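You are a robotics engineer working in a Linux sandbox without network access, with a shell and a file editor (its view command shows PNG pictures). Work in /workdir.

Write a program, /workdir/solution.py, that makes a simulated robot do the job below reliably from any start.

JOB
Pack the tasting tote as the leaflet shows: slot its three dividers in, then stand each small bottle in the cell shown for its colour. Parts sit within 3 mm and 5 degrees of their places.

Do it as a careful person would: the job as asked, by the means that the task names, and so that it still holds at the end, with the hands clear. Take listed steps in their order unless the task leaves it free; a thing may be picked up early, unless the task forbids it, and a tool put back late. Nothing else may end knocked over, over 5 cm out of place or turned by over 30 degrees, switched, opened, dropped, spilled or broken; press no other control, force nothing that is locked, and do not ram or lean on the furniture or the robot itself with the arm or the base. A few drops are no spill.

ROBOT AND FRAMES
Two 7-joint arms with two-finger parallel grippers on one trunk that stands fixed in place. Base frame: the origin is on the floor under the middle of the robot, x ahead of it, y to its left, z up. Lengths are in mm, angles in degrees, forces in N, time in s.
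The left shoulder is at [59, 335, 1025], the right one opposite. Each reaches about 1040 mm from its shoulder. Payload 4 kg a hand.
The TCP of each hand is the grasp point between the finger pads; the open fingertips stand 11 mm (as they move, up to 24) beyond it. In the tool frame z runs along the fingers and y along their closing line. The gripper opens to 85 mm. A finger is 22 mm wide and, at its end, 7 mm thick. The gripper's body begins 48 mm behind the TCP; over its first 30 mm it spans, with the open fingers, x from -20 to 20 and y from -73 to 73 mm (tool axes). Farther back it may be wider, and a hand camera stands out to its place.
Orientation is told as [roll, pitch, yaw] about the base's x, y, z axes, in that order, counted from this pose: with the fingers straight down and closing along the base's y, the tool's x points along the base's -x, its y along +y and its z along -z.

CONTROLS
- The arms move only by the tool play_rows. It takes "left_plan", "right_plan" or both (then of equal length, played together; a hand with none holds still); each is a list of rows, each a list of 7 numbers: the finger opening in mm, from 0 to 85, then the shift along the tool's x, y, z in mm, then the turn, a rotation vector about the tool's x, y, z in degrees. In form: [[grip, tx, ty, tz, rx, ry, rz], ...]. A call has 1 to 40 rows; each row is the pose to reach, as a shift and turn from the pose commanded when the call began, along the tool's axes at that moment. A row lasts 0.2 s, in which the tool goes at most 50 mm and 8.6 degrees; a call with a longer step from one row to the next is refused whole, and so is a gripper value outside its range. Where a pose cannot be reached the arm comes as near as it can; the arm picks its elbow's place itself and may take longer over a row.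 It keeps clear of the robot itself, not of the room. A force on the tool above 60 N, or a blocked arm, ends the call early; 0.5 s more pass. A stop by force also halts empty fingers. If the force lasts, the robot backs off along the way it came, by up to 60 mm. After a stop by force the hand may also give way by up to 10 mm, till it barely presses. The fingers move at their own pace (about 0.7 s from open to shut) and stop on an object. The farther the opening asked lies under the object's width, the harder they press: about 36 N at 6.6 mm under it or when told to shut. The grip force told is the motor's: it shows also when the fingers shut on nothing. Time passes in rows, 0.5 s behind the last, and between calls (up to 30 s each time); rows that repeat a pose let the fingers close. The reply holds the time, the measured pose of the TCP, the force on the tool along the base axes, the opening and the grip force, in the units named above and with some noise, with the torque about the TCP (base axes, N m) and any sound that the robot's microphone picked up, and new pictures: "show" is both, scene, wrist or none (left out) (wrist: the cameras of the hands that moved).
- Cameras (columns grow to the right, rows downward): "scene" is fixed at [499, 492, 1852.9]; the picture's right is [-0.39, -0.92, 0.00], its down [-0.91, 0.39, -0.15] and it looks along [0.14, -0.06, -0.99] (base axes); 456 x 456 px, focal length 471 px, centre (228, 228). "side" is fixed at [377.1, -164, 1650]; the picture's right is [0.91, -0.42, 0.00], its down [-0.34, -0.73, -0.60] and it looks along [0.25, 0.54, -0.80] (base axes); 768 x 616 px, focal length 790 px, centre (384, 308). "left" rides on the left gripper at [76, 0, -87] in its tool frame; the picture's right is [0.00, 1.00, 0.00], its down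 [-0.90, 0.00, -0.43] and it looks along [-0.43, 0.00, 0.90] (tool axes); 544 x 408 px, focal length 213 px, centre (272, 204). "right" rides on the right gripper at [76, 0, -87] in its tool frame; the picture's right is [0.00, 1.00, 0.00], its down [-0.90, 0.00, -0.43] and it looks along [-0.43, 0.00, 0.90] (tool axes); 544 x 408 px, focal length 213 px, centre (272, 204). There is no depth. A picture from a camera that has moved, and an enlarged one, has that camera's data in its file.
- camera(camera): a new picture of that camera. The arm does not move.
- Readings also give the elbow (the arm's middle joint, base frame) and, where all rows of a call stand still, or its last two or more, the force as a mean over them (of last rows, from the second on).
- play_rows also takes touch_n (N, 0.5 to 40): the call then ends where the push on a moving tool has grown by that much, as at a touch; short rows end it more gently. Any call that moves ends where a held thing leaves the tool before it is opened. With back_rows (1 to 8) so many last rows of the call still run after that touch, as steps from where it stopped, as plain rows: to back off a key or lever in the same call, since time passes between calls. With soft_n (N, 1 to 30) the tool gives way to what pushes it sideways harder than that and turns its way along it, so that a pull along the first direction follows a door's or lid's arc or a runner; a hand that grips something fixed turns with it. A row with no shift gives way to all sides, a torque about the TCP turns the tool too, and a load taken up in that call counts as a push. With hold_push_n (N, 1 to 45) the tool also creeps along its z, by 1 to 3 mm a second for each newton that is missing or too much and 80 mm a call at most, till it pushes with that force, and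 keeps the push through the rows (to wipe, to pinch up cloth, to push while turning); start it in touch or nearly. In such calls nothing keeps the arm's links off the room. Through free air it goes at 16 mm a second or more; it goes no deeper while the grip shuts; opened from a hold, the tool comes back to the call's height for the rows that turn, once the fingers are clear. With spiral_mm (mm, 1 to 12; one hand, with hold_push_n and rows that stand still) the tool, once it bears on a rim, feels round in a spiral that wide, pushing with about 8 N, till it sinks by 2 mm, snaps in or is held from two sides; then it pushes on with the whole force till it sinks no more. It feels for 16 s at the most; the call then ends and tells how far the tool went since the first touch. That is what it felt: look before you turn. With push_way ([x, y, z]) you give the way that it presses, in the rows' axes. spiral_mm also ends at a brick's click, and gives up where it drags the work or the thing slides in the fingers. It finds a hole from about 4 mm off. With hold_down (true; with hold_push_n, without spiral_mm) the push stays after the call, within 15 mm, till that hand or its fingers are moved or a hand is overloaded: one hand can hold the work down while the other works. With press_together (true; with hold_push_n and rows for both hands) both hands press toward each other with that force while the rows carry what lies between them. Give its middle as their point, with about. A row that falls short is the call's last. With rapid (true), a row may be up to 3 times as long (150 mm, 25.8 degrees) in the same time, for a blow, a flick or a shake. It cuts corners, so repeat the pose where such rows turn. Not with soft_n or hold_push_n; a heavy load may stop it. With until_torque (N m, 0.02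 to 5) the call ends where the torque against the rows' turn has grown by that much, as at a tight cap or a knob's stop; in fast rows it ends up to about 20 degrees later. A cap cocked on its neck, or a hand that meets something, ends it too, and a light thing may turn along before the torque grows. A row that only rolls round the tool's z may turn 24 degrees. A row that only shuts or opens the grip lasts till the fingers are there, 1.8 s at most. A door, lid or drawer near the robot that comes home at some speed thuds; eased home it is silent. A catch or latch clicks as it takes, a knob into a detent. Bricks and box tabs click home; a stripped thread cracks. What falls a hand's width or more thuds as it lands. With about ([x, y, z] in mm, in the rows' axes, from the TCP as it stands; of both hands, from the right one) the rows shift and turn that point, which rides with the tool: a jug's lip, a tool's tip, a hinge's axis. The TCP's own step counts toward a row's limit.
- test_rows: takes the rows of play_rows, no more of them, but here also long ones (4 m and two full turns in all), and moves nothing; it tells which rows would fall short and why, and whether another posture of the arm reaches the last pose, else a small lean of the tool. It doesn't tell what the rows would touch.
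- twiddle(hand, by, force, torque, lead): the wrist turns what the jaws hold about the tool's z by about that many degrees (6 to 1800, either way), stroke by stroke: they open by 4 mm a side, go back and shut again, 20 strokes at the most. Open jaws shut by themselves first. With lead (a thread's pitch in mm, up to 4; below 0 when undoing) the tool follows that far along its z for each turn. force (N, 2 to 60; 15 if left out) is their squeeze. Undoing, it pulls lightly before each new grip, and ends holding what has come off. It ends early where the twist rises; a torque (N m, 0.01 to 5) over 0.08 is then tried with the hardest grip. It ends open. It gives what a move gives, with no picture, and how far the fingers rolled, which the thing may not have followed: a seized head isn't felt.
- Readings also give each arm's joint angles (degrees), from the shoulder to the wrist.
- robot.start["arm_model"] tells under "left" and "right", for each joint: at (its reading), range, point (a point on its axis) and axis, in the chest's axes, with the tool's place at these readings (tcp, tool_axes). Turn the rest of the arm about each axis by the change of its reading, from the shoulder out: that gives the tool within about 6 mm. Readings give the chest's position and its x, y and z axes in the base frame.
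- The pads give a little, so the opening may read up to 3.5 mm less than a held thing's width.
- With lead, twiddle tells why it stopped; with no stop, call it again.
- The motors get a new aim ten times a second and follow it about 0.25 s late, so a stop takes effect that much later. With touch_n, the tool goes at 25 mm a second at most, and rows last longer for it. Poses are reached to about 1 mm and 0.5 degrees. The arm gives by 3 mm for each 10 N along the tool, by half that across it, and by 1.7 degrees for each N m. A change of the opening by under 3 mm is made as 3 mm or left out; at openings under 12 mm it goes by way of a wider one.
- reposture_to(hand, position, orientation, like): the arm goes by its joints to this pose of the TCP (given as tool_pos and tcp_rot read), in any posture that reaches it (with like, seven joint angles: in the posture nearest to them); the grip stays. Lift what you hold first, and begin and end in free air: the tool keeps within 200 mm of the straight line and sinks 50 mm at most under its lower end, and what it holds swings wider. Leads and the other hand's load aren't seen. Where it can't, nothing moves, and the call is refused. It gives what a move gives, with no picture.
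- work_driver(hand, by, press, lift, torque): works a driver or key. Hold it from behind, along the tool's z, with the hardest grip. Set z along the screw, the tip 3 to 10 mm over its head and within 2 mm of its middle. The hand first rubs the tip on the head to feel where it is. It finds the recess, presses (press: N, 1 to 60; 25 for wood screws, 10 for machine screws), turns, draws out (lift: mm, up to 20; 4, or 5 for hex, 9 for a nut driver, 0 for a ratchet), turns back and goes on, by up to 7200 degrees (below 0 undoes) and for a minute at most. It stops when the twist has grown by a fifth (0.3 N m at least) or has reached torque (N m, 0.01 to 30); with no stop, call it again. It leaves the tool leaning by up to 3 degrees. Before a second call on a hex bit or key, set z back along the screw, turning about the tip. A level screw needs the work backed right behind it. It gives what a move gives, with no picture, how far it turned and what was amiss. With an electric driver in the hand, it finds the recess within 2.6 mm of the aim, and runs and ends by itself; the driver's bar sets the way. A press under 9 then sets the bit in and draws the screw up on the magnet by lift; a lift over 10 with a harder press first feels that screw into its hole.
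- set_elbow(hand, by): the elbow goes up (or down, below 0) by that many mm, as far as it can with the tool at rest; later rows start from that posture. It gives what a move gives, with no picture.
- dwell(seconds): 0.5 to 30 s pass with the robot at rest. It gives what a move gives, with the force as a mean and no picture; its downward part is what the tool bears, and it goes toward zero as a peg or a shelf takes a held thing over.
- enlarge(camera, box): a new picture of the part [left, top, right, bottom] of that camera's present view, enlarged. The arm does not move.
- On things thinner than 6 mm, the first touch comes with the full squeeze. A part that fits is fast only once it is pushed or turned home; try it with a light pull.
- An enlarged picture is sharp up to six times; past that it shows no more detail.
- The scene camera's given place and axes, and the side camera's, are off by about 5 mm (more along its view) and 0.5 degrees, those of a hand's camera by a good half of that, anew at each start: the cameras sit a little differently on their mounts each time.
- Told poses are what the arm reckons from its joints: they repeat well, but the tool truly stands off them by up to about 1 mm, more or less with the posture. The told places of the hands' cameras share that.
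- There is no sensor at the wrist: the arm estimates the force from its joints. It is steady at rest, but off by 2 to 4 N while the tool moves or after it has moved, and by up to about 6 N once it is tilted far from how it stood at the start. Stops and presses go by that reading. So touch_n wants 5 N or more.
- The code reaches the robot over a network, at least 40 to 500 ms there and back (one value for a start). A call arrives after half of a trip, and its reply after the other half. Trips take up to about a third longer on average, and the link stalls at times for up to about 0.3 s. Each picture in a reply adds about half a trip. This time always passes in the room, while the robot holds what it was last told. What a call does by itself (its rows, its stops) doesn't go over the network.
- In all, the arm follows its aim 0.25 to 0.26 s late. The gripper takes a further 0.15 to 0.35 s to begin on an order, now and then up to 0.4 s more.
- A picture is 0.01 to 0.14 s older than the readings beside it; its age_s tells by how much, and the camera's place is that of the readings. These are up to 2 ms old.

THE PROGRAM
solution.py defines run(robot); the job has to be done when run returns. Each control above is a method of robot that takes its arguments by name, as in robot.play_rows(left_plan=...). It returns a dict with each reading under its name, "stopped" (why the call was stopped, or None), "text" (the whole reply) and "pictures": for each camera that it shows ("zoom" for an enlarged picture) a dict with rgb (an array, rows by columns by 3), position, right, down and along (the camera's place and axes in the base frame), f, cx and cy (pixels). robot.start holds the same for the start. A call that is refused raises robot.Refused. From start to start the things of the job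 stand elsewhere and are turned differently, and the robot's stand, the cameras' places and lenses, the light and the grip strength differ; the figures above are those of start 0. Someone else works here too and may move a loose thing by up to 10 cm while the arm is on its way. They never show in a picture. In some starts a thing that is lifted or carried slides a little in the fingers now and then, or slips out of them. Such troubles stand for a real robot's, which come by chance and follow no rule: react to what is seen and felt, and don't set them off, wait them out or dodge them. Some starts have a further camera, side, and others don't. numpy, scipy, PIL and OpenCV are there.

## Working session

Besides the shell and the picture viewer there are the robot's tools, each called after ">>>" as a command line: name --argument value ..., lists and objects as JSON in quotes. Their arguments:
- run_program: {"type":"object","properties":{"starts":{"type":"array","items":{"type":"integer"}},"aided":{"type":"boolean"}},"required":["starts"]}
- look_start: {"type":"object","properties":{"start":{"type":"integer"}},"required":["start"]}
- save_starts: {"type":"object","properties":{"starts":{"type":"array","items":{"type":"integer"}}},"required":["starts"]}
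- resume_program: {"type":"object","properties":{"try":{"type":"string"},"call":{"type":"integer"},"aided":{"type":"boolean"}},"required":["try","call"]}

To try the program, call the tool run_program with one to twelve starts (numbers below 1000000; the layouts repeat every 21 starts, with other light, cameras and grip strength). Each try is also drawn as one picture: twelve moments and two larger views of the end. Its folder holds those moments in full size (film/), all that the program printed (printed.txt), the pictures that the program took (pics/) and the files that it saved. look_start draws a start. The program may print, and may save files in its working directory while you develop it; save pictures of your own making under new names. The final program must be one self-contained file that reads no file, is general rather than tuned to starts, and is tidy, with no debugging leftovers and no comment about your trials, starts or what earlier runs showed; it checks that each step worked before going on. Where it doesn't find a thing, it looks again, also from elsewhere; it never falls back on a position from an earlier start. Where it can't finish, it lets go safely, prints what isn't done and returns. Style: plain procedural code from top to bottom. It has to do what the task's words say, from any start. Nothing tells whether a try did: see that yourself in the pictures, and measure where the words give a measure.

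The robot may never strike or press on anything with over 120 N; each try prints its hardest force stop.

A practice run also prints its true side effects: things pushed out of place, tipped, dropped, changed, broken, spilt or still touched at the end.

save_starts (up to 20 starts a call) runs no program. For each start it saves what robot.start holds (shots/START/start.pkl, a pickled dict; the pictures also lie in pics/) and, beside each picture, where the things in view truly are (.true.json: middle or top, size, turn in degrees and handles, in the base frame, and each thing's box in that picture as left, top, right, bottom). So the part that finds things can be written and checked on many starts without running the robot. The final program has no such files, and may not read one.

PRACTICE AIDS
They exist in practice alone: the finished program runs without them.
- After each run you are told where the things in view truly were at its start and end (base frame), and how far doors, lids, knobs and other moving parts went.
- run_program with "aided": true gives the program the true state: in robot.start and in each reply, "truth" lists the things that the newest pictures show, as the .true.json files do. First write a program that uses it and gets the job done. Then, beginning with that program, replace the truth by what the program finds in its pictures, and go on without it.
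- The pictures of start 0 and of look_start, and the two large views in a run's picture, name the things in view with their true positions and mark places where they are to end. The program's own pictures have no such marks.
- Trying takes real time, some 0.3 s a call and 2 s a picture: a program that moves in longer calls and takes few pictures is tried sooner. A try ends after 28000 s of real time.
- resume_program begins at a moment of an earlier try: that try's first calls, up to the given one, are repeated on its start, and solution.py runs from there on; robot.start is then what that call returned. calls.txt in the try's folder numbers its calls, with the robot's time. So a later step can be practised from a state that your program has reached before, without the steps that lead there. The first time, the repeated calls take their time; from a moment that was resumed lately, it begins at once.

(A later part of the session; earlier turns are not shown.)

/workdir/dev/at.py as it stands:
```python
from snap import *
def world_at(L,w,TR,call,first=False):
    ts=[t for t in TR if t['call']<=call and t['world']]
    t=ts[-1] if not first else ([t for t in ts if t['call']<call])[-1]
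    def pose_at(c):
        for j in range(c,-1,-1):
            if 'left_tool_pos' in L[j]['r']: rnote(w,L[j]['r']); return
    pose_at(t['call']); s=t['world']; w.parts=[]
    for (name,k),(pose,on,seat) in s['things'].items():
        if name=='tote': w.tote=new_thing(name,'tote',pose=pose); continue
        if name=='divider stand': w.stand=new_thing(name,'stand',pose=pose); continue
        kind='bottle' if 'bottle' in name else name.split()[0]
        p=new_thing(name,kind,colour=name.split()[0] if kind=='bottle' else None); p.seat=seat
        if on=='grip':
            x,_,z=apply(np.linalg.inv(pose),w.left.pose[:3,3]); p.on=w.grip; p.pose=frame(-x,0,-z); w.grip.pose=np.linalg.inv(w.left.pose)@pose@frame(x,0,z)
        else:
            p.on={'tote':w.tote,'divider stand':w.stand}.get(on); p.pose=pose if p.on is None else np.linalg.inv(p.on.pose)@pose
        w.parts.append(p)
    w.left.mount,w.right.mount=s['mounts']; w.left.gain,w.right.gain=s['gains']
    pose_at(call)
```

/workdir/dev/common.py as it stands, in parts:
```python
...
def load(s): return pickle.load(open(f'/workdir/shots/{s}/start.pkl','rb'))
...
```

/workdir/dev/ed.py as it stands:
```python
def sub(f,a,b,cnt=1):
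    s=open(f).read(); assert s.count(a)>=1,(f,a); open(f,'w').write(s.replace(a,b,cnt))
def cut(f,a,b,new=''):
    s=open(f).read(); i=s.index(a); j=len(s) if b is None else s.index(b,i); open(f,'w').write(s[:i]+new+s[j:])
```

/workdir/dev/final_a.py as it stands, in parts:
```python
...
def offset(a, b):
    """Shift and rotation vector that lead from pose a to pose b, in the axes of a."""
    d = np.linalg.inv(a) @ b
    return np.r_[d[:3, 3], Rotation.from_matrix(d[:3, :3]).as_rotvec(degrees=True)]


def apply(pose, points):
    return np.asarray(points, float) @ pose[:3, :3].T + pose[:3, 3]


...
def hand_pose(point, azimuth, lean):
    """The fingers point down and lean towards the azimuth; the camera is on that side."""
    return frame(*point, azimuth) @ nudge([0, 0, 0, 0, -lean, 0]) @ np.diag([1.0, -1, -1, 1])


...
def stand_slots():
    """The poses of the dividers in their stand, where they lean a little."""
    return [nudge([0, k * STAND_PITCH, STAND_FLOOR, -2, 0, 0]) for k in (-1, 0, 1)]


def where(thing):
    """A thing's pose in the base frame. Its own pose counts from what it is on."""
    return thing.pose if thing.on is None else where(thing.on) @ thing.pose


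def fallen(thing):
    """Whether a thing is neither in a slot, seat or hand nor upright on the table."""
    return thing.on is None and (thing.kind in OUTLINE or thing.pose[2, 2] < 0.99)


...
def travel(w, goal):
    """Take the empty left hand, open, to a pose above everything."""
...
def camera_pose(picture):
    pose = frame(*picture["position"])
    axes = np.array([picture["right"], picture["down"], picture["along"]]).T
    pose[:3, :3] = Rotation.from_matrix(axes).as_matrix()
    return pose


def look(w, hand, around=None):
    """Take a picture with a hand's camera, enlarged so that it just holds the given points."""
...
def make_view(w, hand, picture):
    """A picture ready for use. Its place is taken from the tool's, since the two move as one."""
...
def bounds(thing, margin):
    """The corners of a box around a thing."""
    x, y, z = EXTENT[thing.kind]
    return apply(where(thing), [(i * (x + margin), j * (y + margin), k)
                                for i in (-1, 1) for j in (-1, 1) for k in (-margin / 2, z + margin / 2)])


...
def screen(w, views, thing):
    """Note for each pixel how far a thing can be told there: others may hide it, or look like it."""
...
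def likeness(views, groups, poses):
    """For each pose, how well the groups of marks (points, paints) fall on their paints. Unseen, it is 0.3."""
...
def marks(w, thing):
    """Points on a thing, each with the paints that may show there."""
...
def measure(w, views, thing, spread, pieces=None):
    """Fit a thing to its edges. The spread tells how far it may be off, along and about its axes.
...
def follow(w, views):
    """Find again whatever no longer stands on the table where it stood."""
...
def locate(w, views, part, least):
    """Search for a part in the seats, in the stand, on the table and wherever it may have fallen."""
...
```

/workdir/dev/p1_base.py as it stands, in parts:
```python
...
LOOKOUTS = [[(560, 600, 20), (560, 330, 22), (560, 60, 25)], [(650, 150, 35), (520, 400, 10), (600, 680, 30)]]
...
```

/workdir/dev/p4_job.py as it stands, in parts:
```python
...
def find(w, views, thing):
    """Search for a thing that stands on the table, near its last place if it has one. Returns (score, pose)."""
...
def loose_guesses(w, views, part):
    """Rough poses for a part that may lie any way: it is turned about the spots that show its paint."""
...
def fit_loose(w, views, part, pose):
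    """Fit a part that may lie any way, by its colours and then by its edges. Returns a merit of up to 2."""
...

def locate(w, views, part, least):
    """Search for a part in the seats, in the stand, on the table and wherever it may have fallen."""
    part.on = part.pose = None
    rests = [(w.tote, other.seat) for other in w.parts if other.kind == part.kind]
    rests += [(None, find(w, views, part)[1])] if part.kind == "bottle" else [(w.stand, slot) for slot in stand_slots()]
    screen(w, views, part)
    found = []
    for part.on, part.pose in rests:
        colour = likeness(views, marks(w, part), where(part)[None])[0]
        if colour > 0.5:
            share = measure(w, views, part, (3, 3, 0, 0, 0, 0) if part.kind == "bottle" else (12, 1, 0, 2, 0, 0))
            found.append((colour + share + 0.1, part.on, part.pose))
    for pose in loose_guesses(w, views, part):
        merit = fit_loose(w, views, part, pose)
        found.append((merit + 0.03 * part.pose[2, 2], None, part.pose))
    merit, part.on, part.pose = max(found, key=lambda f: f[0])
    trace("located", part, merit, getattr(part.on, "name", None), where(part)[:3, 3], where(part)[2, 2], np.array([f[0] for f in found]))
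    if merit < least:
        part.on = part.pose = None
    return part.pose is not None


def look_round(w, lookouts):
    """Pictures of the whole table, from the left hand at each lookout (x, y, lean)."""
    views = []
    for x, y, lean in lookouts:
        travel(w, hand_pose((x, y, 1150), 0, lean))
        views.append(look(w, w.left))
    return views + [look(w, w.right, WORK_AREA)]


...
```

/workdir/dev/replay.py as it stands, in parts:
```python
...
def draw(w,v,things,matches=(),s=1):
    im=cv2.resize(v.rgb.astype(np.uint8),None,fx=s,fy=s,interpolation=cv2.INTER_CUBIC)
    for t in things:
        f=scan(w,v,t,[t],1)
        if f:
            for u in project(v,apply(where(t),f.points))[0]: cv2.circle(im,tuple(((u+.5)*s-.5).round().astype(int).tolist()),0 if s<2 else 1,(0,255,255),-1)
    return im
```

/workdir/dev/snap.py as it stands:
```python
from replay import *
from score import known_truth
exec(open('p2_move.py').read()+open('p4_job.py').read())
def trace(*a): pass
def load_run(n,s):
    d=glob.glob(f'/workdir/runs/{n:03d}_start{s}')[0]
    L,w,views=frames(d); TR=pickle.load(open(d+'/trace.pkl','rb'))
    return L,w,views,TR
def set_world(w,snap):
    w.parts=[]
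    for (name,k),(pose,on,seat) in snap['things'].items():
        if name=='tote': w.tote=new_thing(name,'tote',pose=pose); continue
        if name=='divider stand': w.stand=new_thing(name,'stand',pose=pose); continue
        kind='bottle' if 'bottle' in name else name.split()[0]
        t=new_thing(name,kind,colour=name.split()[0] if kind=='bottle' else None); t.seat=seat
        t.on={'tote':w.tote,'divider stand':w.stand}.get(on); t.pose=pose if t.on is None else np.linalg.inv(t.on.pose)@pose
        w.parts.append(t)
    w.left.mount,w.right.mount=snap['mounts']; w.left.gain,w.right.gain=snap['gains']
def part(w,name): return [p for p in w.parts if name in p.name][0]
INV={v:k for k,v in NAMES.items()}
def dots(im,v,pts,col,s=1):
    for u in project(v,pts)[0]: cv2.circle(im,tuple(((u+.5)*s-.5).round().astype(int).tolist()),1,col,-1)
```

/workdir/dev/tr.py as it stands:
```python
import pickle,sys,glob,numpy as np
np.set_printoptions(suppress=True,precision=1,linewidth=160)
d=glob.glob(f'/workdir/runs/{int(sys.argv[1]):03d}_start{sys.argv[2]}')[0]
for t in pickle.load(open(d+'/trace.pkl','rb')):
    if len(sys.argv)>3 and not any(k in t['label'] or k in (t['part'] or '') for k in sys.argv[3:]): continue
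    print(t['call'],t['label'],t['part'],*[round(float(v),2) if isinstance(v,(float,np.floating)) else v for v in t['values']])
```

>>> resume_program --try "036_start208" --call 50 --aided true

```text
start 208: the program ran to its end; ended at 88 s after 0 calls; force stops 0; side effects: tt short0 is still touched; picture: runs/038_start208/film.png
truly, at the start (base frame, mm): tasting tote middle [706.0, 411.0, 784.0], turned 93.0 degrees; short divider middle [602.0, 625.0, 798.0], turned 19.0 degrees; short divider middle [617.0, 583.0, 798.0], turned 19.0 degrees; long divider middle [588.0, 668.0, 809.0], turned 19.0 degrees; small elderberry bottle middle [600.0, 109.0, 832.0], turned -146.0 degrees; small gooseberry bottle middle [694.0, 193.0, 832.0], turned -124.0 degrees; small raspberry bottle middle [624.0, 19.0, 832.0], turned -141.0 degrees; small dandelion bottle middle [586.0, 267.0, 832.0], turned -173.0 degrees; small blueberry bottle middle [718.0, -38.0, 832.0], turned 38.0 degrees; small rosehip bottle middle [581.0, 384.0, 832.0], turned 100.0 degrees; divider stand middle [603.0, 624.0, 754.0], turned -71.0 degrees
truly, at the end (base frame, mm): tasting tote middle [706.0, 411.0, 784.0], turned 93.0 degrees; short divider middle [602.0, 627.0, 798.0], turned 19.0 degrees; short divider middle [705.0, 440.0, 798.0], turned 3.0 degrees; long divider middle [587.0, 669.0, 809.0], turned 19.0 degrees; small elderberry bottle middle [600.0, 109.0, 832.0], turned -146.0 degrees; small gooseberry bottle middle [694.0, 193.0, 832.0], turned -124.0 degrees; small raspberry bottle middle [624.0, 19.0, 832.0], turned -141.0 degrees; small dandelion bottle middle [586.0, 267.0, 832.0], turned -173.0 degrees; small blueberry bottle middle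 [718.0, -38.0, 832.0], turned 38.0 degrees; small rosehip bottle middle [581.0, 384.0, 832.0], turned 100.0 degrees; divider stand middle [602.0, 627.0, 754.0], turned -71.0 degrees
time: 88.1
left_tool_pos: [604.6, 627.0, 847.9]
left_tcp_rot: [0.2, 4.9, -161.7]
left_contact_force: [0.2, 0.0, 0.8]
left_mean force: [0.25, -0.24, 0.76]
left_moment: [0.17, 0.09, 0.23]
left_grip_width: 4.0
left_grip_force: 31.2
left_joint angles: [-45.4, 53.7, -34.9, 68.0, 30.6, 62.1, -8.3]
left_elbow: [291.9, 574.0, 1276.9]
right_tool_pos: [540.0, -349.9, 1300.0]
right_tcp_rot: [0.3, 75.0, -109.5]
right_contact_for None
[('short divider', [602.0, 627.0, 798.0], 0), ('short divider', [705.0, 440.0, 798.0], 0), ('long divider', [587.0, 669.0, 809.0], 0), ('divider stand', [602.0, 627.0, 754.0], 0)]
```

>>> resume_program --try "036_start208" --call 51 --aided true

```text
start 208: the program ran to its end; ended at 90 s after 0 calls; force stops 0; side effects: tt short0 is still touched; picture: runs/039_start208/film.png
truly, at the start (base frame, mm): tasting tote middle [706.0, 411.0, 784.0], turned 93.0 degrees; short divider middle [602.0, 625.0, 798.0], turned 19.0 degrees; short divider middle [617.0, 583.0, 798.0], turned 19.0 degrees; long divider middle [588.0, 668.0, 809.0], turned 19.0 degrees; small elderberry bottle middle [600.0, 109.0, 832.0], turned -146.0 degrees; small gooseberry bottle middle [694.0, 193.0, 832.0], turned -124.0 degrees; small raspberry bottle middle [624.0, 19.0, 832.0], turned -141.0 degrees; small dandelion bottle middle [586.0, 267.0, 832.0], turned -173.0 degrees; small blueberry bottle middle [718.0, -38.0, 832.0], turned 38.0 degrees; small rosehip bottle middle [581.0, 384.0, 832.0], turned 100.0 degrees; divider stand middle [603.0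, 624.0, 754.0], turned -71.0 degrees
truly, at the end (base frame, mm): tasting tote middle [706.0, 411.0, 784.0], turned 93.0 degrees; short divider middle [602.0, 627.0, 828.0], turned 18.0 degrees; short divider middle [705.0, 440.0, 798.0], turned 3.0 degrees; long divider middle [587.0, 669.0, 809.0], turned 19.0 degrees; small elderberry bottle middle [600.0, 109.0, 832.0], turned -146.0 degrees; small gooseberry bottle middle [694.0, 193.0, 832.0], turned -124.0 degrees; small raspberry bottle middle [624.0, 19.0, 832.0], turned -141.0 degrees; small dandelion bottle middle [586.0, 267.0, 832.0], turned -173.0 degrees; small blueberry bottle middle [718.0, -38.0, 832.0], turned 38.0 degrees; small rosehip bottle middle [581.0, 384.0, 832.0], turned 100.0 degrees; divider stand middle [602.0, 627.0, 754.0], turned -71.0 degrees
time: 90.0
left_tool_pos: [604.6, 627.0, 878.1]
left_tcp_rot: [0.3, 4.9, -161.7]
left_contact_force: [1.7, -1.0, 0.2]
left_mean force: [1.75, -0.73, 0.42]
left_moment: [0.05, 0.4, -0.15]
left_grip_width: 4.0
left_grip_force: 31.2
left_joint angles: [-45.3, 51.8, -35.4, 65.9, 29.2, 65.7, -7.2]
left_elbow: [285.9, 568.0, 1287.9]
right_tool_pos: [540.0, -349.9, 1300.0]
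right_tcp_rot: [0.3, 75.0, -109.5]
right_contact_fo None
[('short divider', [602.0, 627.0, 828.0], 0), ('short divider', [705.0, 440.0, 798.0], 0), ('long divider', [587.0, 669.0, 809.0], 0), ('divider stand', [602.0, 627.0, 754.0], 0)]
```

```bash
cd /workdir/dev; cat > t29.py <<'EOF'
from at import *
import json
np.set_printoptions(suppress=True,precision=2)
L,w,views,TR=load_run(37,208)
world_at(L,w,TR,47)
D='/workdir/runs/036_start208/pics/'
def view(name):
    p=json.load(open(D+name+'.json')); p['rgb']=cv2.imread(D+name+'.png')[...,::-1]
    hand=w.left if 'left' in name else w.right
    hand.pose=camera_pose(p)@np.linalg.inv(hand.camera); w.left.width=85
    return make_view(w,hand,p)
def trace(label,part,*v): print(label,part.name,*[np.round(x,2) if isinstance(x,(float,np.ndarray)) else x for x in v])
part=w.parts[1]; part.on=part.pose=None
print(offset(np.eye(4),w.stand.pose))
vs=[]
for names,least in ((('068_left','070_left','073_left','074_zoom'),1.55),(('077_left','079_left','082_left','083_zoom'),1.2)):
    vs+=[view(n) for n in names]
    follow(w,vs); print(offset(np.eye(4),w.stand.pose))
    part.on,part.pose=w.stand,stand_slots()[1]; screen(w,vs,part)
    print('colour',likeness(vs,marks(w,part),where(part)[None]),[likeness([v],marks(w,part),where(part)[None]) for v in vs], 'share',measure(w,vs,part,(12,1,0,2,0,0)),offset(stand_slots()[1],part.pose))
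    locate(w,vs,part,least)
part.on,part.pose=w.stand,stand_slots()[1]
ims=[draw(w,v,[w.stand,part,w.parts[2]],s=1) for v in vs]
cv2.imwrite('/tmp/ov.png',np.vstack([np.hstack(ims[k:k+3]) for k in(0,3)]+[np.hstack(ims[6:]+[ims[0]*0])])[...,::-1])
EOF
python t29.py
```

```text
[603.88 625.25 740.     0.    -0.    17.73]
[603.88 625.25 740.     0.    -0.    17.73]
colour [0.52] [array([0.68]), array([0.53]), array([0.4]), array([0.3])] share 0.5732142857142857 [ 3.18  0.92 -0.    1.24 -0.    0.  ]
[603.88 625.25 740.     0.    -0.    17.73]
colour [0.57] [array([0.68]), array([0.53]), array([0.4]), array([0.3]), array([0.5]), array([0.73]), array([0.76]), array([0.3])] share 0.4800280308339173 [ 3.26 -0.97 -0.    0.01 -0.    0.  ]
```

View /tmp/ov.png

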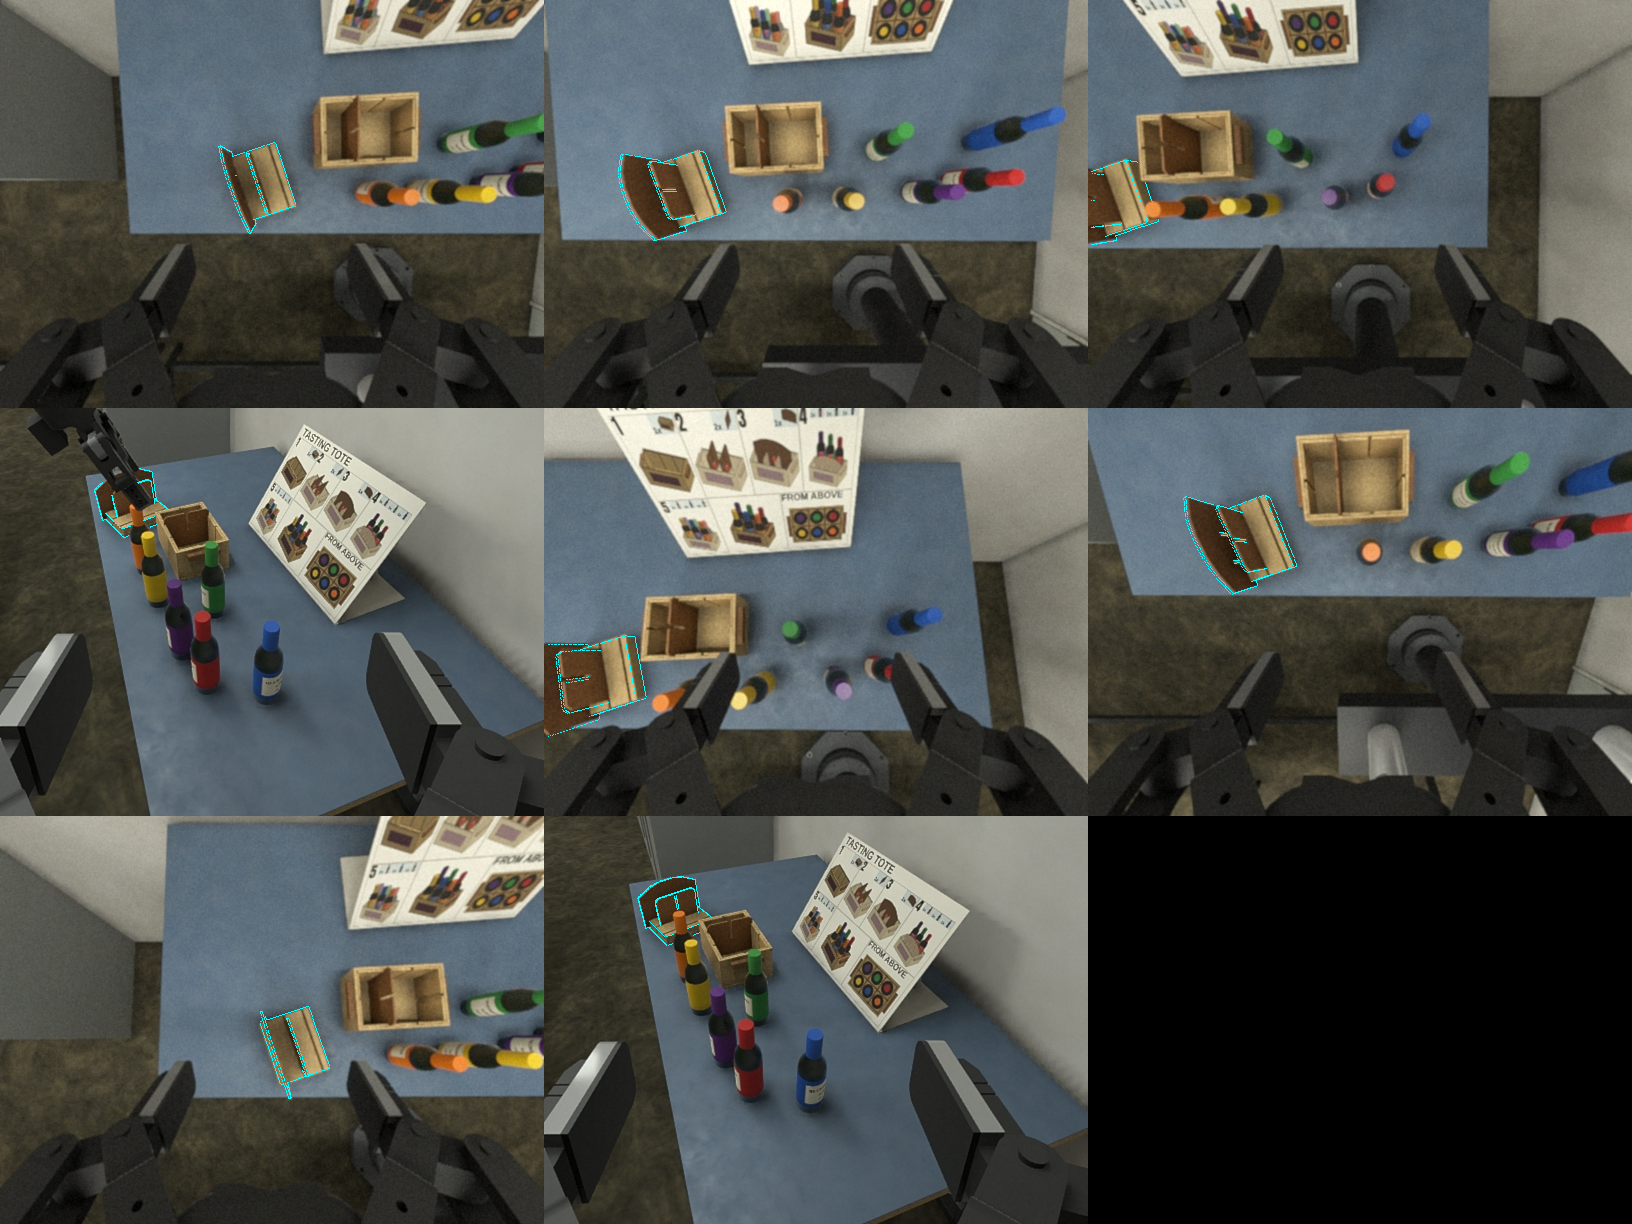

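```bash
cd /workdir/dev; cat > /tmp/e8.py <<'EOF'
import sys,re; sys.path.insert(0,'/workdir/dev')
from ed import *
f='/workdir/dev/p4_job.py'
cut(f,'def locate(w, views, part, least):','def look_round','''def fit_resting(w, views, part, rests):
    """Fit a part in each of the rests (what it is on, pose) that shows its colours. Returns them with their merits."""
    screen(w, views, part)
    found = []
    for part.on, part.pose in rests:
        colour = likeness(views, marks(w, part), where(part)[None])[0]
        if colour > 0.5:
            share = measure(w, views, part, (3, 3, 0, 0, 0, 0) if part.kind == "bottle" else (12, 1, 0, 2, 0, 0))
            found.append((colour + share + 0.1, part.on, part.pose))
        trace("rest", part, getattr(part.on, "name", None), part.pose[:2, 3], colour, share if colour > 0.5 else 0)
    return found


def choose(part, found, least):
    """Give a part the best of the places found (merit, what it is on, pose), if that is good enough."""
    _, part.on, part.pose = max([(least, None, None)] + found, key=lambda f: f[0])
    trace("located", part, _, getattr(part.on, "name", None), where(part)[:3, 3] if part.pose is not None else None)
    return part.pose is not None


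def locate(w, views, part, least):
    """Search for a part in the seats, in the stand, on the table and wherever it may have fallen."""
    part.on = part.pose = None
    rests = [(w.tote, other.seat) for other in w.parts if other.kind == part.kind]
    rests += [(None, find(w, views, part)[1])] if part.kind == "bottle" else [(w.stand, slot) for slot in stand_slots()]
    found = fit_resting(w, views, part, rests)
    for pose in loose_guesses(w, views, part):
        merit = fit_loose(w, views, part, pose)
        found.append((merit + 0.03 * part.pose[2, 2], None, part.pose))
    return choose(part, found, least)


def found_in_stand(w, part):
    """Look for a divider in the stand, from a spot where the dividers do not cover one another."""
    x, y, _ = apply(w.stand.pose, (0, -130, 0))
    travel(w, hand_pose((x - 40, y, 1150), 0, 20))
    views = [look(w, w.left, bounds(w.stand, 60))]
    before = w.stand.pose
    if measure(w, views, w.stand, (8, 8, 0, 0, 0, 3), [w.stand] + [p for p in w.parts if p.on is w.stand]) < 0.45:
        w.stand.pose = before
    return choose(part, fit_resting(w, views, part, [(w.stand, slot) for slot in stand_slots()]), 1.45)


''')
sub(f,'''    part.on = part.pose = None
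    views = []
    for lookouts, least in zip(LOOKOUTS, (1.55, 1.2)):
''','''    part.on = part.pose = None
    if part.kind != "bottle" and found_in_stand(w, part):
        return
    views = []
    for lookouts, least in zip(LOOKOUTS, (1.55, 1.2)):
''')
EOF
python /tmp/e8.py; cat > p5_extra.py <<'EOF'


_seen = set()
_take = take
def take(w, part, plan):
    k = [p is part for p in w.parts].index(True)
    if k > 2: raise KeyError('done')
    if k not in _seen:
        _seen.add(k)
        return False
    return _take(w, part, plan)
EOF
sh build.sh x
```

```text
1571 ../solution.py
```

>>> run_program --starts '[208,141,143,148,150,153]' --aided true

```text
start 208: the program ran to its end; ended at 170 s after 104 calls; force stops 0; side effects: none; picture: runs/040_start208/film.png
truly, at the start (base frame, mm): tasting tote middle [706.0, 411.0, 784.0], turned 93.0 degrees; short divider middle [602.0, 625.0, 798.0], turned 19.0 degrees; short divider middle [617.0, 583.0, 798.0], turned 19.0 degrees; long divider middle [588.0, 668.0, 809.0], turned 19.0 degrees; small elderberry bottle middle [600.0, 109.0, 832.0], turned -146.0 degrees; small gooseberry bottle middle [694.0, 193.0, 832.0], turned -124.0 degrees; small raspberry bottle middle [624.0, 19.0, 832.0], turned -141.0 degrees; small dandelion bottle middle [586.0, 267.0, 832.0], turned -173.0 degrees; small blueberry bottle middle [718.0, -38.0, 832.0], turned 38.0 degrees; small rosehip bottle middle [581.0, 384.0, 832.0], turned 100.0 degrees; divider stand middle [603.0, 624.0, 754.0], turned -71.0 degrees
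truly, at the end (base frame, mm): tasting tote middle [706.0, 412.0, 784.0], turned 93.0 degrees; short divider middle [708.0, 383.0, 798.0], turned 3.0 degrees; short divider middle [705.0, 441.0, 798.0], turned 3.0 degrees; long divider middle [706.0, 412.0, 809.0], turned 93.0 degrees; small elderberry bottle middle [600.0, 109.0, 832.0], turned -146.0 degrees; small gooseberry bottle middle [694.0, 193.0, 832.0], turned -124.0 degrees; small raspberry bottle middle [624.0, 19.0, 832.0], turned -141.0 degrees; small dandelion bottle middle [586.0, 267.0, 832.0], turned -173.0 degrees; small blueberry bottle middle [718.0, -38.0, 832.0], turned 38.0 degrees; small rosehip bottle middle [581.0, 384.0, 832.0], turned 100.0 degrees
part)
                                            ~~~~~~~^^^^^^^^^
  File "solution.py", line 1445, in attempt
    if not plan or not take(w, part, plan):
                       ~~~~^^^^^^^^^^^^^^^
  File "solution.py", line 1526, in take
    if k > 2: raise KeyError('done')
              ^^^^^^^^^^^^^^^^^^^^^^
KeyError: 'done'

start 141: the program ran to its end; ended at 173 s after 104 calls; force stops 0; side effects: none; picture: runs/040_start141/film.png
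truly, at the start (base frame, mm): tasting tote middle [738.0, 352.0, 784.0], turned -159.0 degrees; short divider middle [620.0, 555.0, 798.0], turned -8.0 degrees; short divider middle [613.0, 511.0, 798.0], turned -8.0 degrees; long divider middle [626.0, 600.0, 809.0], turned -8.0 degrees; small elderberry bottle middle [712.0, 167.0, 832.0], turned 137.0 degrees; small gooseberry bottle middle [556.0, -8.0, 832.0], turned -176.0 degrees; small raspberry bottle middle [535.0, 268.0, 832.0], turned -11.0 degrees; small dandelion bottle middle [550.0, 85.0, 832.0], turned 77.0 degrees; small blueberry bottle middle [626.0, 183.0, 832.0], turned -81.0 degrees; small rosehip bottle middle [649.0, 10.0, 832.0], turned 12.0 degrees; divider stand middle [619.0, 554.0, 754.0], turned -98.0 degrees
truly, at the end (base frame, mm): tasting tote middle [738.0, 352.0, 784.0], turned -159.0 degrees; short divider middle [712.0, 341.0, 798.0], turned -69.0 degrees; short divider middle [765.0, 362.0, 798.0], turned -69.0 degrees; long divider middle [739.0, 352.0, 809.0], turned 21.0 degrees; small elderberry bottle middle [712.0, 167.0, 832.0], turned 137.0 degrees; small gooseberry bottle middle [556.0, -8.0, 832.0], turned -176.0 degrees; small raspberry bottle middle [535.0, 268.0, 832.0], turned -11.0 degrees; small dandelion bottle middle [550.0, 85.0, 832.0], turned 77.0 degrees; small blueberry bottle middle [626.0, 183.0, 832.0], turned -81.0 degrees; small rosehip bottle middle [649.0, 10.0, 832.0], turned 12.0 degrees; leaflet middle [998.0, 256.0, 873.0], turned -86.0 degrees
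part)
                                            ~~~~~~~^^^^^^^^^
  File "solution.py", line 1445, in attempt
    if not plan or not take(w, part, plan):
                       ~~~~^^^^^^^^^^^^^^^
  File "solution.py", line 1526, in take
    if k > 2: raise KeyError('done')
              ^^^^^^^^^^^^^^^^^^^^^^
KeyError: 'done'

start 143: the program ran to its end; ended at 195 s after 120 calls; force stops 0; side effects: none; picture: runs/040_start143/film.png
truly, at the start (base frame, mm): tasting tote middle [736.0, 365.0, 784.0], turned 72.0 degrees; short divider middle [710.0, 570.0, 798.0], turned -6.0 degrees; short divider middle [705.0, 525.0, 798.0], turned -6.0 degrees; long divider middle [715.0, 615.0, 809.0], turned -6.0 degrees; small elderberry bottle middle [559.0, 1.0, 832.0], turned -32.0 degrees; small gooseberry bottle middle [590.0, 137.0, 832.0], turned 155.0 degrees; small raspberry bottle middle [678.0, -25.0, 832.0], turned -70.0 degrees; small dandelion bottle middle [753.0, 166.0, 832.0], turned -132.0 degrees; small blueberry bottle middle [599.0, 426.0, 832.0], turned 99.0 degrees; small rosehip bottle middle [843.0, 182.0, 832.0], turned -64.0 degrees; divider stand middle [710.0, 568.0, 754.0], turned -96.0 degrees
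truly, at the end (base frame, mm): tasting tote middle [737.0, 365.0, 784.0], turned 72.0 degrees; short divider middle [728.0, 338.0, 798.0], turned -18.0 degrees; short divider middle [745.0, 393.0, 798.0], turned -18.0 degrees; long divider middle [736.0, 366.0, 809.0], turned 72.0 degrees; small elderberry bottle middle [559.0, 1.0, 832.0], turned -32.0 degrees; small gooseberry bottle middle [590.0, 137.0, 832.0], turned 155.0 degrees; small raspberry bottle middle [678.0, -25.0, 832.0], turned -70.0 degrees; small dandelion bottle middle [753.0, 166.0, 832.0], turned -132.0 degrees; small blueberry bottle middle [599.0, 426.0, 832.0], turned 99.0 degrees; small rosehip bottle middle [843.0, 182.0, 832.0], turned -64.0 degrees
part)
                                            ~~~~~~~^^^^^^^^^
  File "solution.py", line 1445, in attempt
    if not plan or not take(w, part, plan):
                       ~~~~^^^^^^^^^^^^^^^
  File "solution.py", line 1526, in take
    if k > 2: raise KeyError('done')
              ^^^^^^^^^^^^^^^^^^^^^^
KeyError: 'done'

start 148: the program ran to its end; ended at 171 s after 104 calls; force stops 0; side effects: none; picture: runs/040_start148/film.png
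truly, at the start (base frame, mm): tasting tote middle [777.0, 434.0, 784.0], turned 166.0 degrees; short divider middle [602.0, 683.0, 798.0], turned 30.0 degrees; short divider middle [625.0, 644.0, 798.0], turned 30.0 degrees; long divider middle [580.0, 722.0, 809.0], turned 30.0 degrees; small elderberry bottle middle [601.0, 537.0, 832.0], turned 77.0 degrees; small gooseberry bottle middle [719.0, 258.0, 832.0], turned 69.0 degrees; small raspberry bottle middle [610.0, 81.0, 832.0], turned 25.0 degrees; small dandelion bottle middle [507.0, 56.0, 832.0], turned -176.0 degrees; small blueberry bottle middle [549.0, 215.0, 832.0], turned 111.0 degrees; small rosehip bottle middle [612.0, 442.0, 832.0], turned -165.0 degrees
truly, at the end (base frame, mm): tasting tote middle [777.0, 434.0, 784.0], turned 166.0 degrees; short divider middle [750.0, 440.0, 798.0], turned 76.0 degrees; short divider middle [805.0, 426.0, 798.0], turned 76.0 degrees; long divider middle [777.0, 433.0, 809.0], turned -14.0 degrees; small elderberry bottle middle [601.0, 537.0, 832.0], turned 77.0 degrees; small gooseberry bottle middle [719.0, 258.0, 832.0], turned 69.0 degrees; small raspberry bottle middle [610.0, 81.0, 832.0], turned 25.0 degrees; small dandelion bottle middle [507.0, 56.0, 832.0], turned -176.0 degrees; small blueberry bottle middle [549.0, 215.0, 832.0], turned 111.0 degrees; small rosehip bottle middle [612.0, 442.0, 832.0], turned -165.0 degrees; divider stand middle [602.0, 683.0, 754.0], turned -60.0 degrees
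part)
                                            ~~~~~~~^^^^^^^^^
  File "solution.py", line 1445, in attempt
    if not plan or not take(w, part, plan):
                       ~~~~^^^^^^^^^^^^^^^
  File "solution.py", line 1526, in take
    if k > 2: raise KeyError('done')
              ^^^^^^^^^^^^^^^^^^^^^^
KeyError: 'done'

start 150: the program ran to its end; ended at 171 s after 104 calls; force stops 0; side effects: none; picture: runs/040_start150/film.png
truly, at the start (base frame, mm): tasting tote middle [750.0, 388.0, 784.0], turned 121.0 degrees; short divider middle [668.0, 629.0, 798.0], turned 18.0 degrees; short divider middle [682.0, 586.0, 798.0], turned 18.0 degrees; long divider middle [653.0, 672.0, 809.0], turned 18.0 degrees; small elderberry bottle middle [582.0, -93.0, 832.0], turned 77.0 degrees; small gooseberry bottle middle [748.0, 127.0, 832.0], turned 122.0 degrees; small raspberry bottle middle [571.0, 67.0, 832.0], turned 10.0 degrees; small dandelion bottle middle [571.0, 294.0, 832.0], turned 94.0 degrees; small blueberry bottle middle [540.0, 487.0, 832.0], turned 101.0 degrees; small rosehip bottle middle [732.0, -73.0, 832.0], turned -163.0 degrees
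truly, at the end (base frame, mm): tasting tote middle [750.0, 389.0, 784.0], turned 121.0 degrees; short divider middle [735.0, 414.0, 798.0], turned 31.0 degrees; short divider middle [764.0, 365.0, 798.0], turned 31.0 degrees; long divider middle [750.0, 389.0, 809.0], turned -59.0 degrees; small elderberry bottle middle [582.0, -93.0, 832.0], turned 77.0 degrees; small gooseberry bottle middle [748.0, 127.0, 832.0], turned 122.0 degrees; small raspberry bottle middle [571.0, 67.0, 832.0], turned 10.0 degrees; small dandelion bottle middle [571.0, 294.0, 832.0], turned 94.0 degrees; small blueberry bottle middle [540.0, 487.0, 832.0], turned 101.0 degrees; small rosehip bottle middle [732.0, -73.0, 832.0], turned -163.0 degrees
part)
                                            ~~~~~~~^^^^^^^^^
  File "solution.py", line 1445, in attempt
    if not plan or not take(w, part, plan):
                       ~~~~^^^^^^^^^^^^^^^
  File "solution.py", line 1526, in take
    if k > 2: raise KeyError('done')
              ^^^^^^^^^^^^^^^^^^^^^^
KeyError: 'done'

start 153: the program ran to its end; ended at 176 s after 104 calls; force stops 0; side effects: none; picture: runs/040_start153/film.png
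truly, at the start (base frame, mm): tasting tote middle [708.0, 373.0, 784.0], turned -103.0 degrees; short divider middle [671.0, 634.0, 798.0], turned 0.0 degrees; short divider middle [671.0, 589.0, 798.0], turned 0.0 degrees; long divider middle [670.0, 679.0, 809.0], turned 0.0 degrees; small elderberry bottle middle [555.0, 410.0, 832.0], turned -78.0 degrees; small gooseberry bottle middle [735.0, 168.0, 832.0], turned 111.0 degrees; small raspberry bottle middle [530.0, -2.0, 832.0], turned -98.0 degrees; small dandelion bottle middle [702.0, -62.0, 832.0], turned 159.0 degrees; small blueberry bottle middle [630.0, 154.0, 832.0], turned 133.0 degrees; small rosehip bottle middle [790.0, 32.0, 832.0], turned 0.0 degrees; divider stand middle [671.0, 632.0, 754.0], turned -90.0 degrees
truly, at the end (base frame, mm): tasting tote middle [708.0, 373.0, 784.0], turned -103.0 degrees; short divider middle [702.0, 346.0, 798.0], turned -13.0 degrees; short divider middle [715.0, 401.0, 798.0], turned -13.0 degrees; long divider middle [709.0, 374.0, 809.0], turned 77.0 degrees; small elderberry bottle middle [555.0, 410.0, 832.0], turned -78.0 degrees; small gooseberry bottle middle [735.0, 168.0, 832.0], turned 111.0 degrees; small raspberry bottle middle [530.0, -2.0, 832.0], turned -98.0 degrees; small dandelion bottle middle [702.0, -62.0, 832.0], turned 159.0 degrees; small blueberry bottle middle [630.0, 154.0, 832.0], turned 133.0 degrees; small rosehip bottle middle [790.0, 32.0, 832.0], turned 0.0 degrees; divider stand middle [671.0, 634.0, 754.0], turned -90.0 degrees
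part)
                                            ~~~~~~~^^^^^^^^^
  File "solution.py", line 1445, in attempt
    if not plan or not take(w, part, plan):
                       ~~~~^^^^^^^^^^^^^^^
  File "solution.py", line 1526, in take
    if k > 2: raise KeyError('done')
              ^^^^^^^^^^^^^^^^^^^^^^
KeyError: 'done'
```

```bash
cd /workdir; ls; cat dev/final.sh; for s in 208 141 143 148 150 153; do echo "== $s"; python dev/tr.py 40 $s rest located 2>&1 | cut -c1-220 | head -30; done
```

```text
dev
pics
runs
shots
solution.py
start0
cd /workdir/dev
python - <<'PY'
import re
s='\n\n\n'.join(open(f).read().strip('\n') for f in('p1_base.py','p2_move.py','p3_cam.py','p4_job.py'))+'\n'
s=re.sub(r'(?m)^ *trace\(.*\n','',s)
open('/workdir/solution.py','w').write(s)
PY
python -c "import ast;ast.parse(open('/workdir/solution.py').read())"; wc -l ../solution.py; awk 'length>120' ../solution.py
== 208
25 rest short divider divider stand [  0.3 -43.6] 0.8 0.94
25 rest short divider divider stand [0.1 1.1] 0.5 0.97
25 rest short divider divider stand [ 0. 45.] 0.3 0
25 located short divider 1.84 divider stand [619.6 583.5 748. ]
52 rest short divider divider stand [  0. -45.] 0.5 0
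52 rest short divider divider stand [0.2 0.3] 0.82 0.92
52 rest short divider divider stand [ 0. 45.] 0.3 0
52 located short divider 1.85 divider stand [604.7 626.4 748. ]
79 rest long divider divider stand [  0. -45.] 0.42 0
79 rest long divider divider stand [0. 0.] 0.36 0
79 rest long divider divider stand [-0.1 45.1] 0.82 0.93
79 located long divider 1.85 divider stand [590.2 669.1 748. ]
== 141
25 rest short divider divider stand [  0.5 -43.7] 0.8 0.89
25 rest short divider divider stand [0.2 1.2] 0.5 0.93
25 rest short divider divider stand [ 0. 45.] 0.3 0
25 located short divider 1.79 divider stand [612.1 510.1 748. ]
52 rest short divider divider stand [  0. -45.] 0.44 0
52 rest short divider divider stand [0.4 1.3] 0.88 0.93
52 rest short divider divider stand [ 0. 45.] 0.3 0
52 located short divider 1.9 divider stand [618.6 556.  748. ]
79 rest long divider divider stand [  0. -45.] 0.42 0
79 rest long divider divider stand [0. 0.] 0.43 0
79 rest long divider divider stand [ 0.3 46. ] 0.95 0.94
79 located long divider 1.99 divider stand [624.7 602.2 748. ]
== 143
29 rest short divider divider stand [  0.4 -43.7] 0.83 0.94
29 rest short divider divider stand [0. 0.] 0.49 0
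29 rest short divider divider stand [ 0. 45.] 0.3 0
29 located short divider 1.87 divider stand [704.1 525.6 748. ]
56 rest short divider divider stand [  0. -45.] 0.49 0
56 rest short divider divider stand [ 0.4 -0.7] 0.85 0.88
56 rest short divider divider stand [ 0. 45.] 0.3 0
56 located short divider 1.82 divider stand [708.4 571.2 748. ]
83 rest long divider divider stand [  0. -45.] 0.43 0
83 rest long divider divider stand [0. 0.] 0.38 0
83 rest long divider divider stand [ 0.1 45.6] 0.96 0.96
83 located long divider 2.02 divider stand [713.5 617.6 748. ]
95 rest long divider divider stand [  0. -45.] 0.43 0
95 rest long divider divider stand [0. 0.] 0.4 0
95 rest long divider divider stand [-2.  45.3] 0.75 0.7
95 located long divider 1.54 divider stand [711.  620.2 748. ]
== 148
25 rest short divider divider stand [  0.4 -43.8] 0.78 0.94
25 rest short divider divider stand [0.1 1. ] 0.51 0.97
25 rest short divider divider stand [ 0. 45.] 0.3 0
25 located short divider 1.82 divider stand [624.4 644.4 748. ]
52 rest short divider divider stand [  0. -45.] 0.48 0
52 rest short divider divider stand [0.1 0.2] 0.85 0.9
52 rest short divider divider stand [ 0. 45.] 0.3 0
52 located short divider 1.85 divider stand [602.  681.9 748. ]
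79 rest long divider divider stand [  0. -45.] 0.43 0
79 rest long divider divider stand [0. 0.] 0.36 0
79 rest long divider divider stand [ 0.  45.6] 0.83 0.93
79 located long divider 1.86 divider stand [578.3 721.8 748. ]
== 150
25 rest short divider divider stand [  0.4 -43.8] 0.83 0.93
25 rest short divider divider stand [0.2 1.1] 0.5 0.96
25 rest short divider divider stand [ 0. 45.] 0.3 0
25 located short divider 1.85 divider stand [681.5 585.7 748. ]
52 rest short divider divider stand [  0. -45.] 0.43 0
52 rest short divider divider stand [ 0.4 -0.7] 0.84 0.94
52 rest short divider divider stand [ 0. 45.] 0.3 0
52 located short divider 1.88 divider stand [666.7 628.1 748. ]
79 rest long divider divider stand [  0. -45.] 0.42 0
79 rest long divider divider stand [0. 0.] 0.35 0
79 rest long divider divider stand [ 0.2 45.4] 0.93 0.88
79 located long divider 1.91 divider stand [652.2 671.6 748. ]
== 153
25 rest short divider divider stand [  0.1 -43.6] 0.77 0.94
25 rest short divider divider stand [0. 0.] 0.49 0
25 rest short divider divider stand [ 0. 45.] 0.3 0
25 located short divider 1.81 divider stand [671.7 590.1 748. ]
52 rest short divider divider stand [  0. -45.] 0.45 0
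52 rest short divider divider stand [0.1 0.3] 0.84 0.92
52 rest short divider divider stand [ 0. 45.] 0.3 0
52 located short divider 1.86 divider stand [671.2 634.2 748. ]
79 rest long divider divider stand [  0. -45.] 0.41 0
79 rest long divider divider stand [0. 0.] 0.34 0
79 rest long divider divider stand [ 0. 46.] 0.9 0.98
79 located long divider 1.98 divider stand [671.  679.9 748. ]
```

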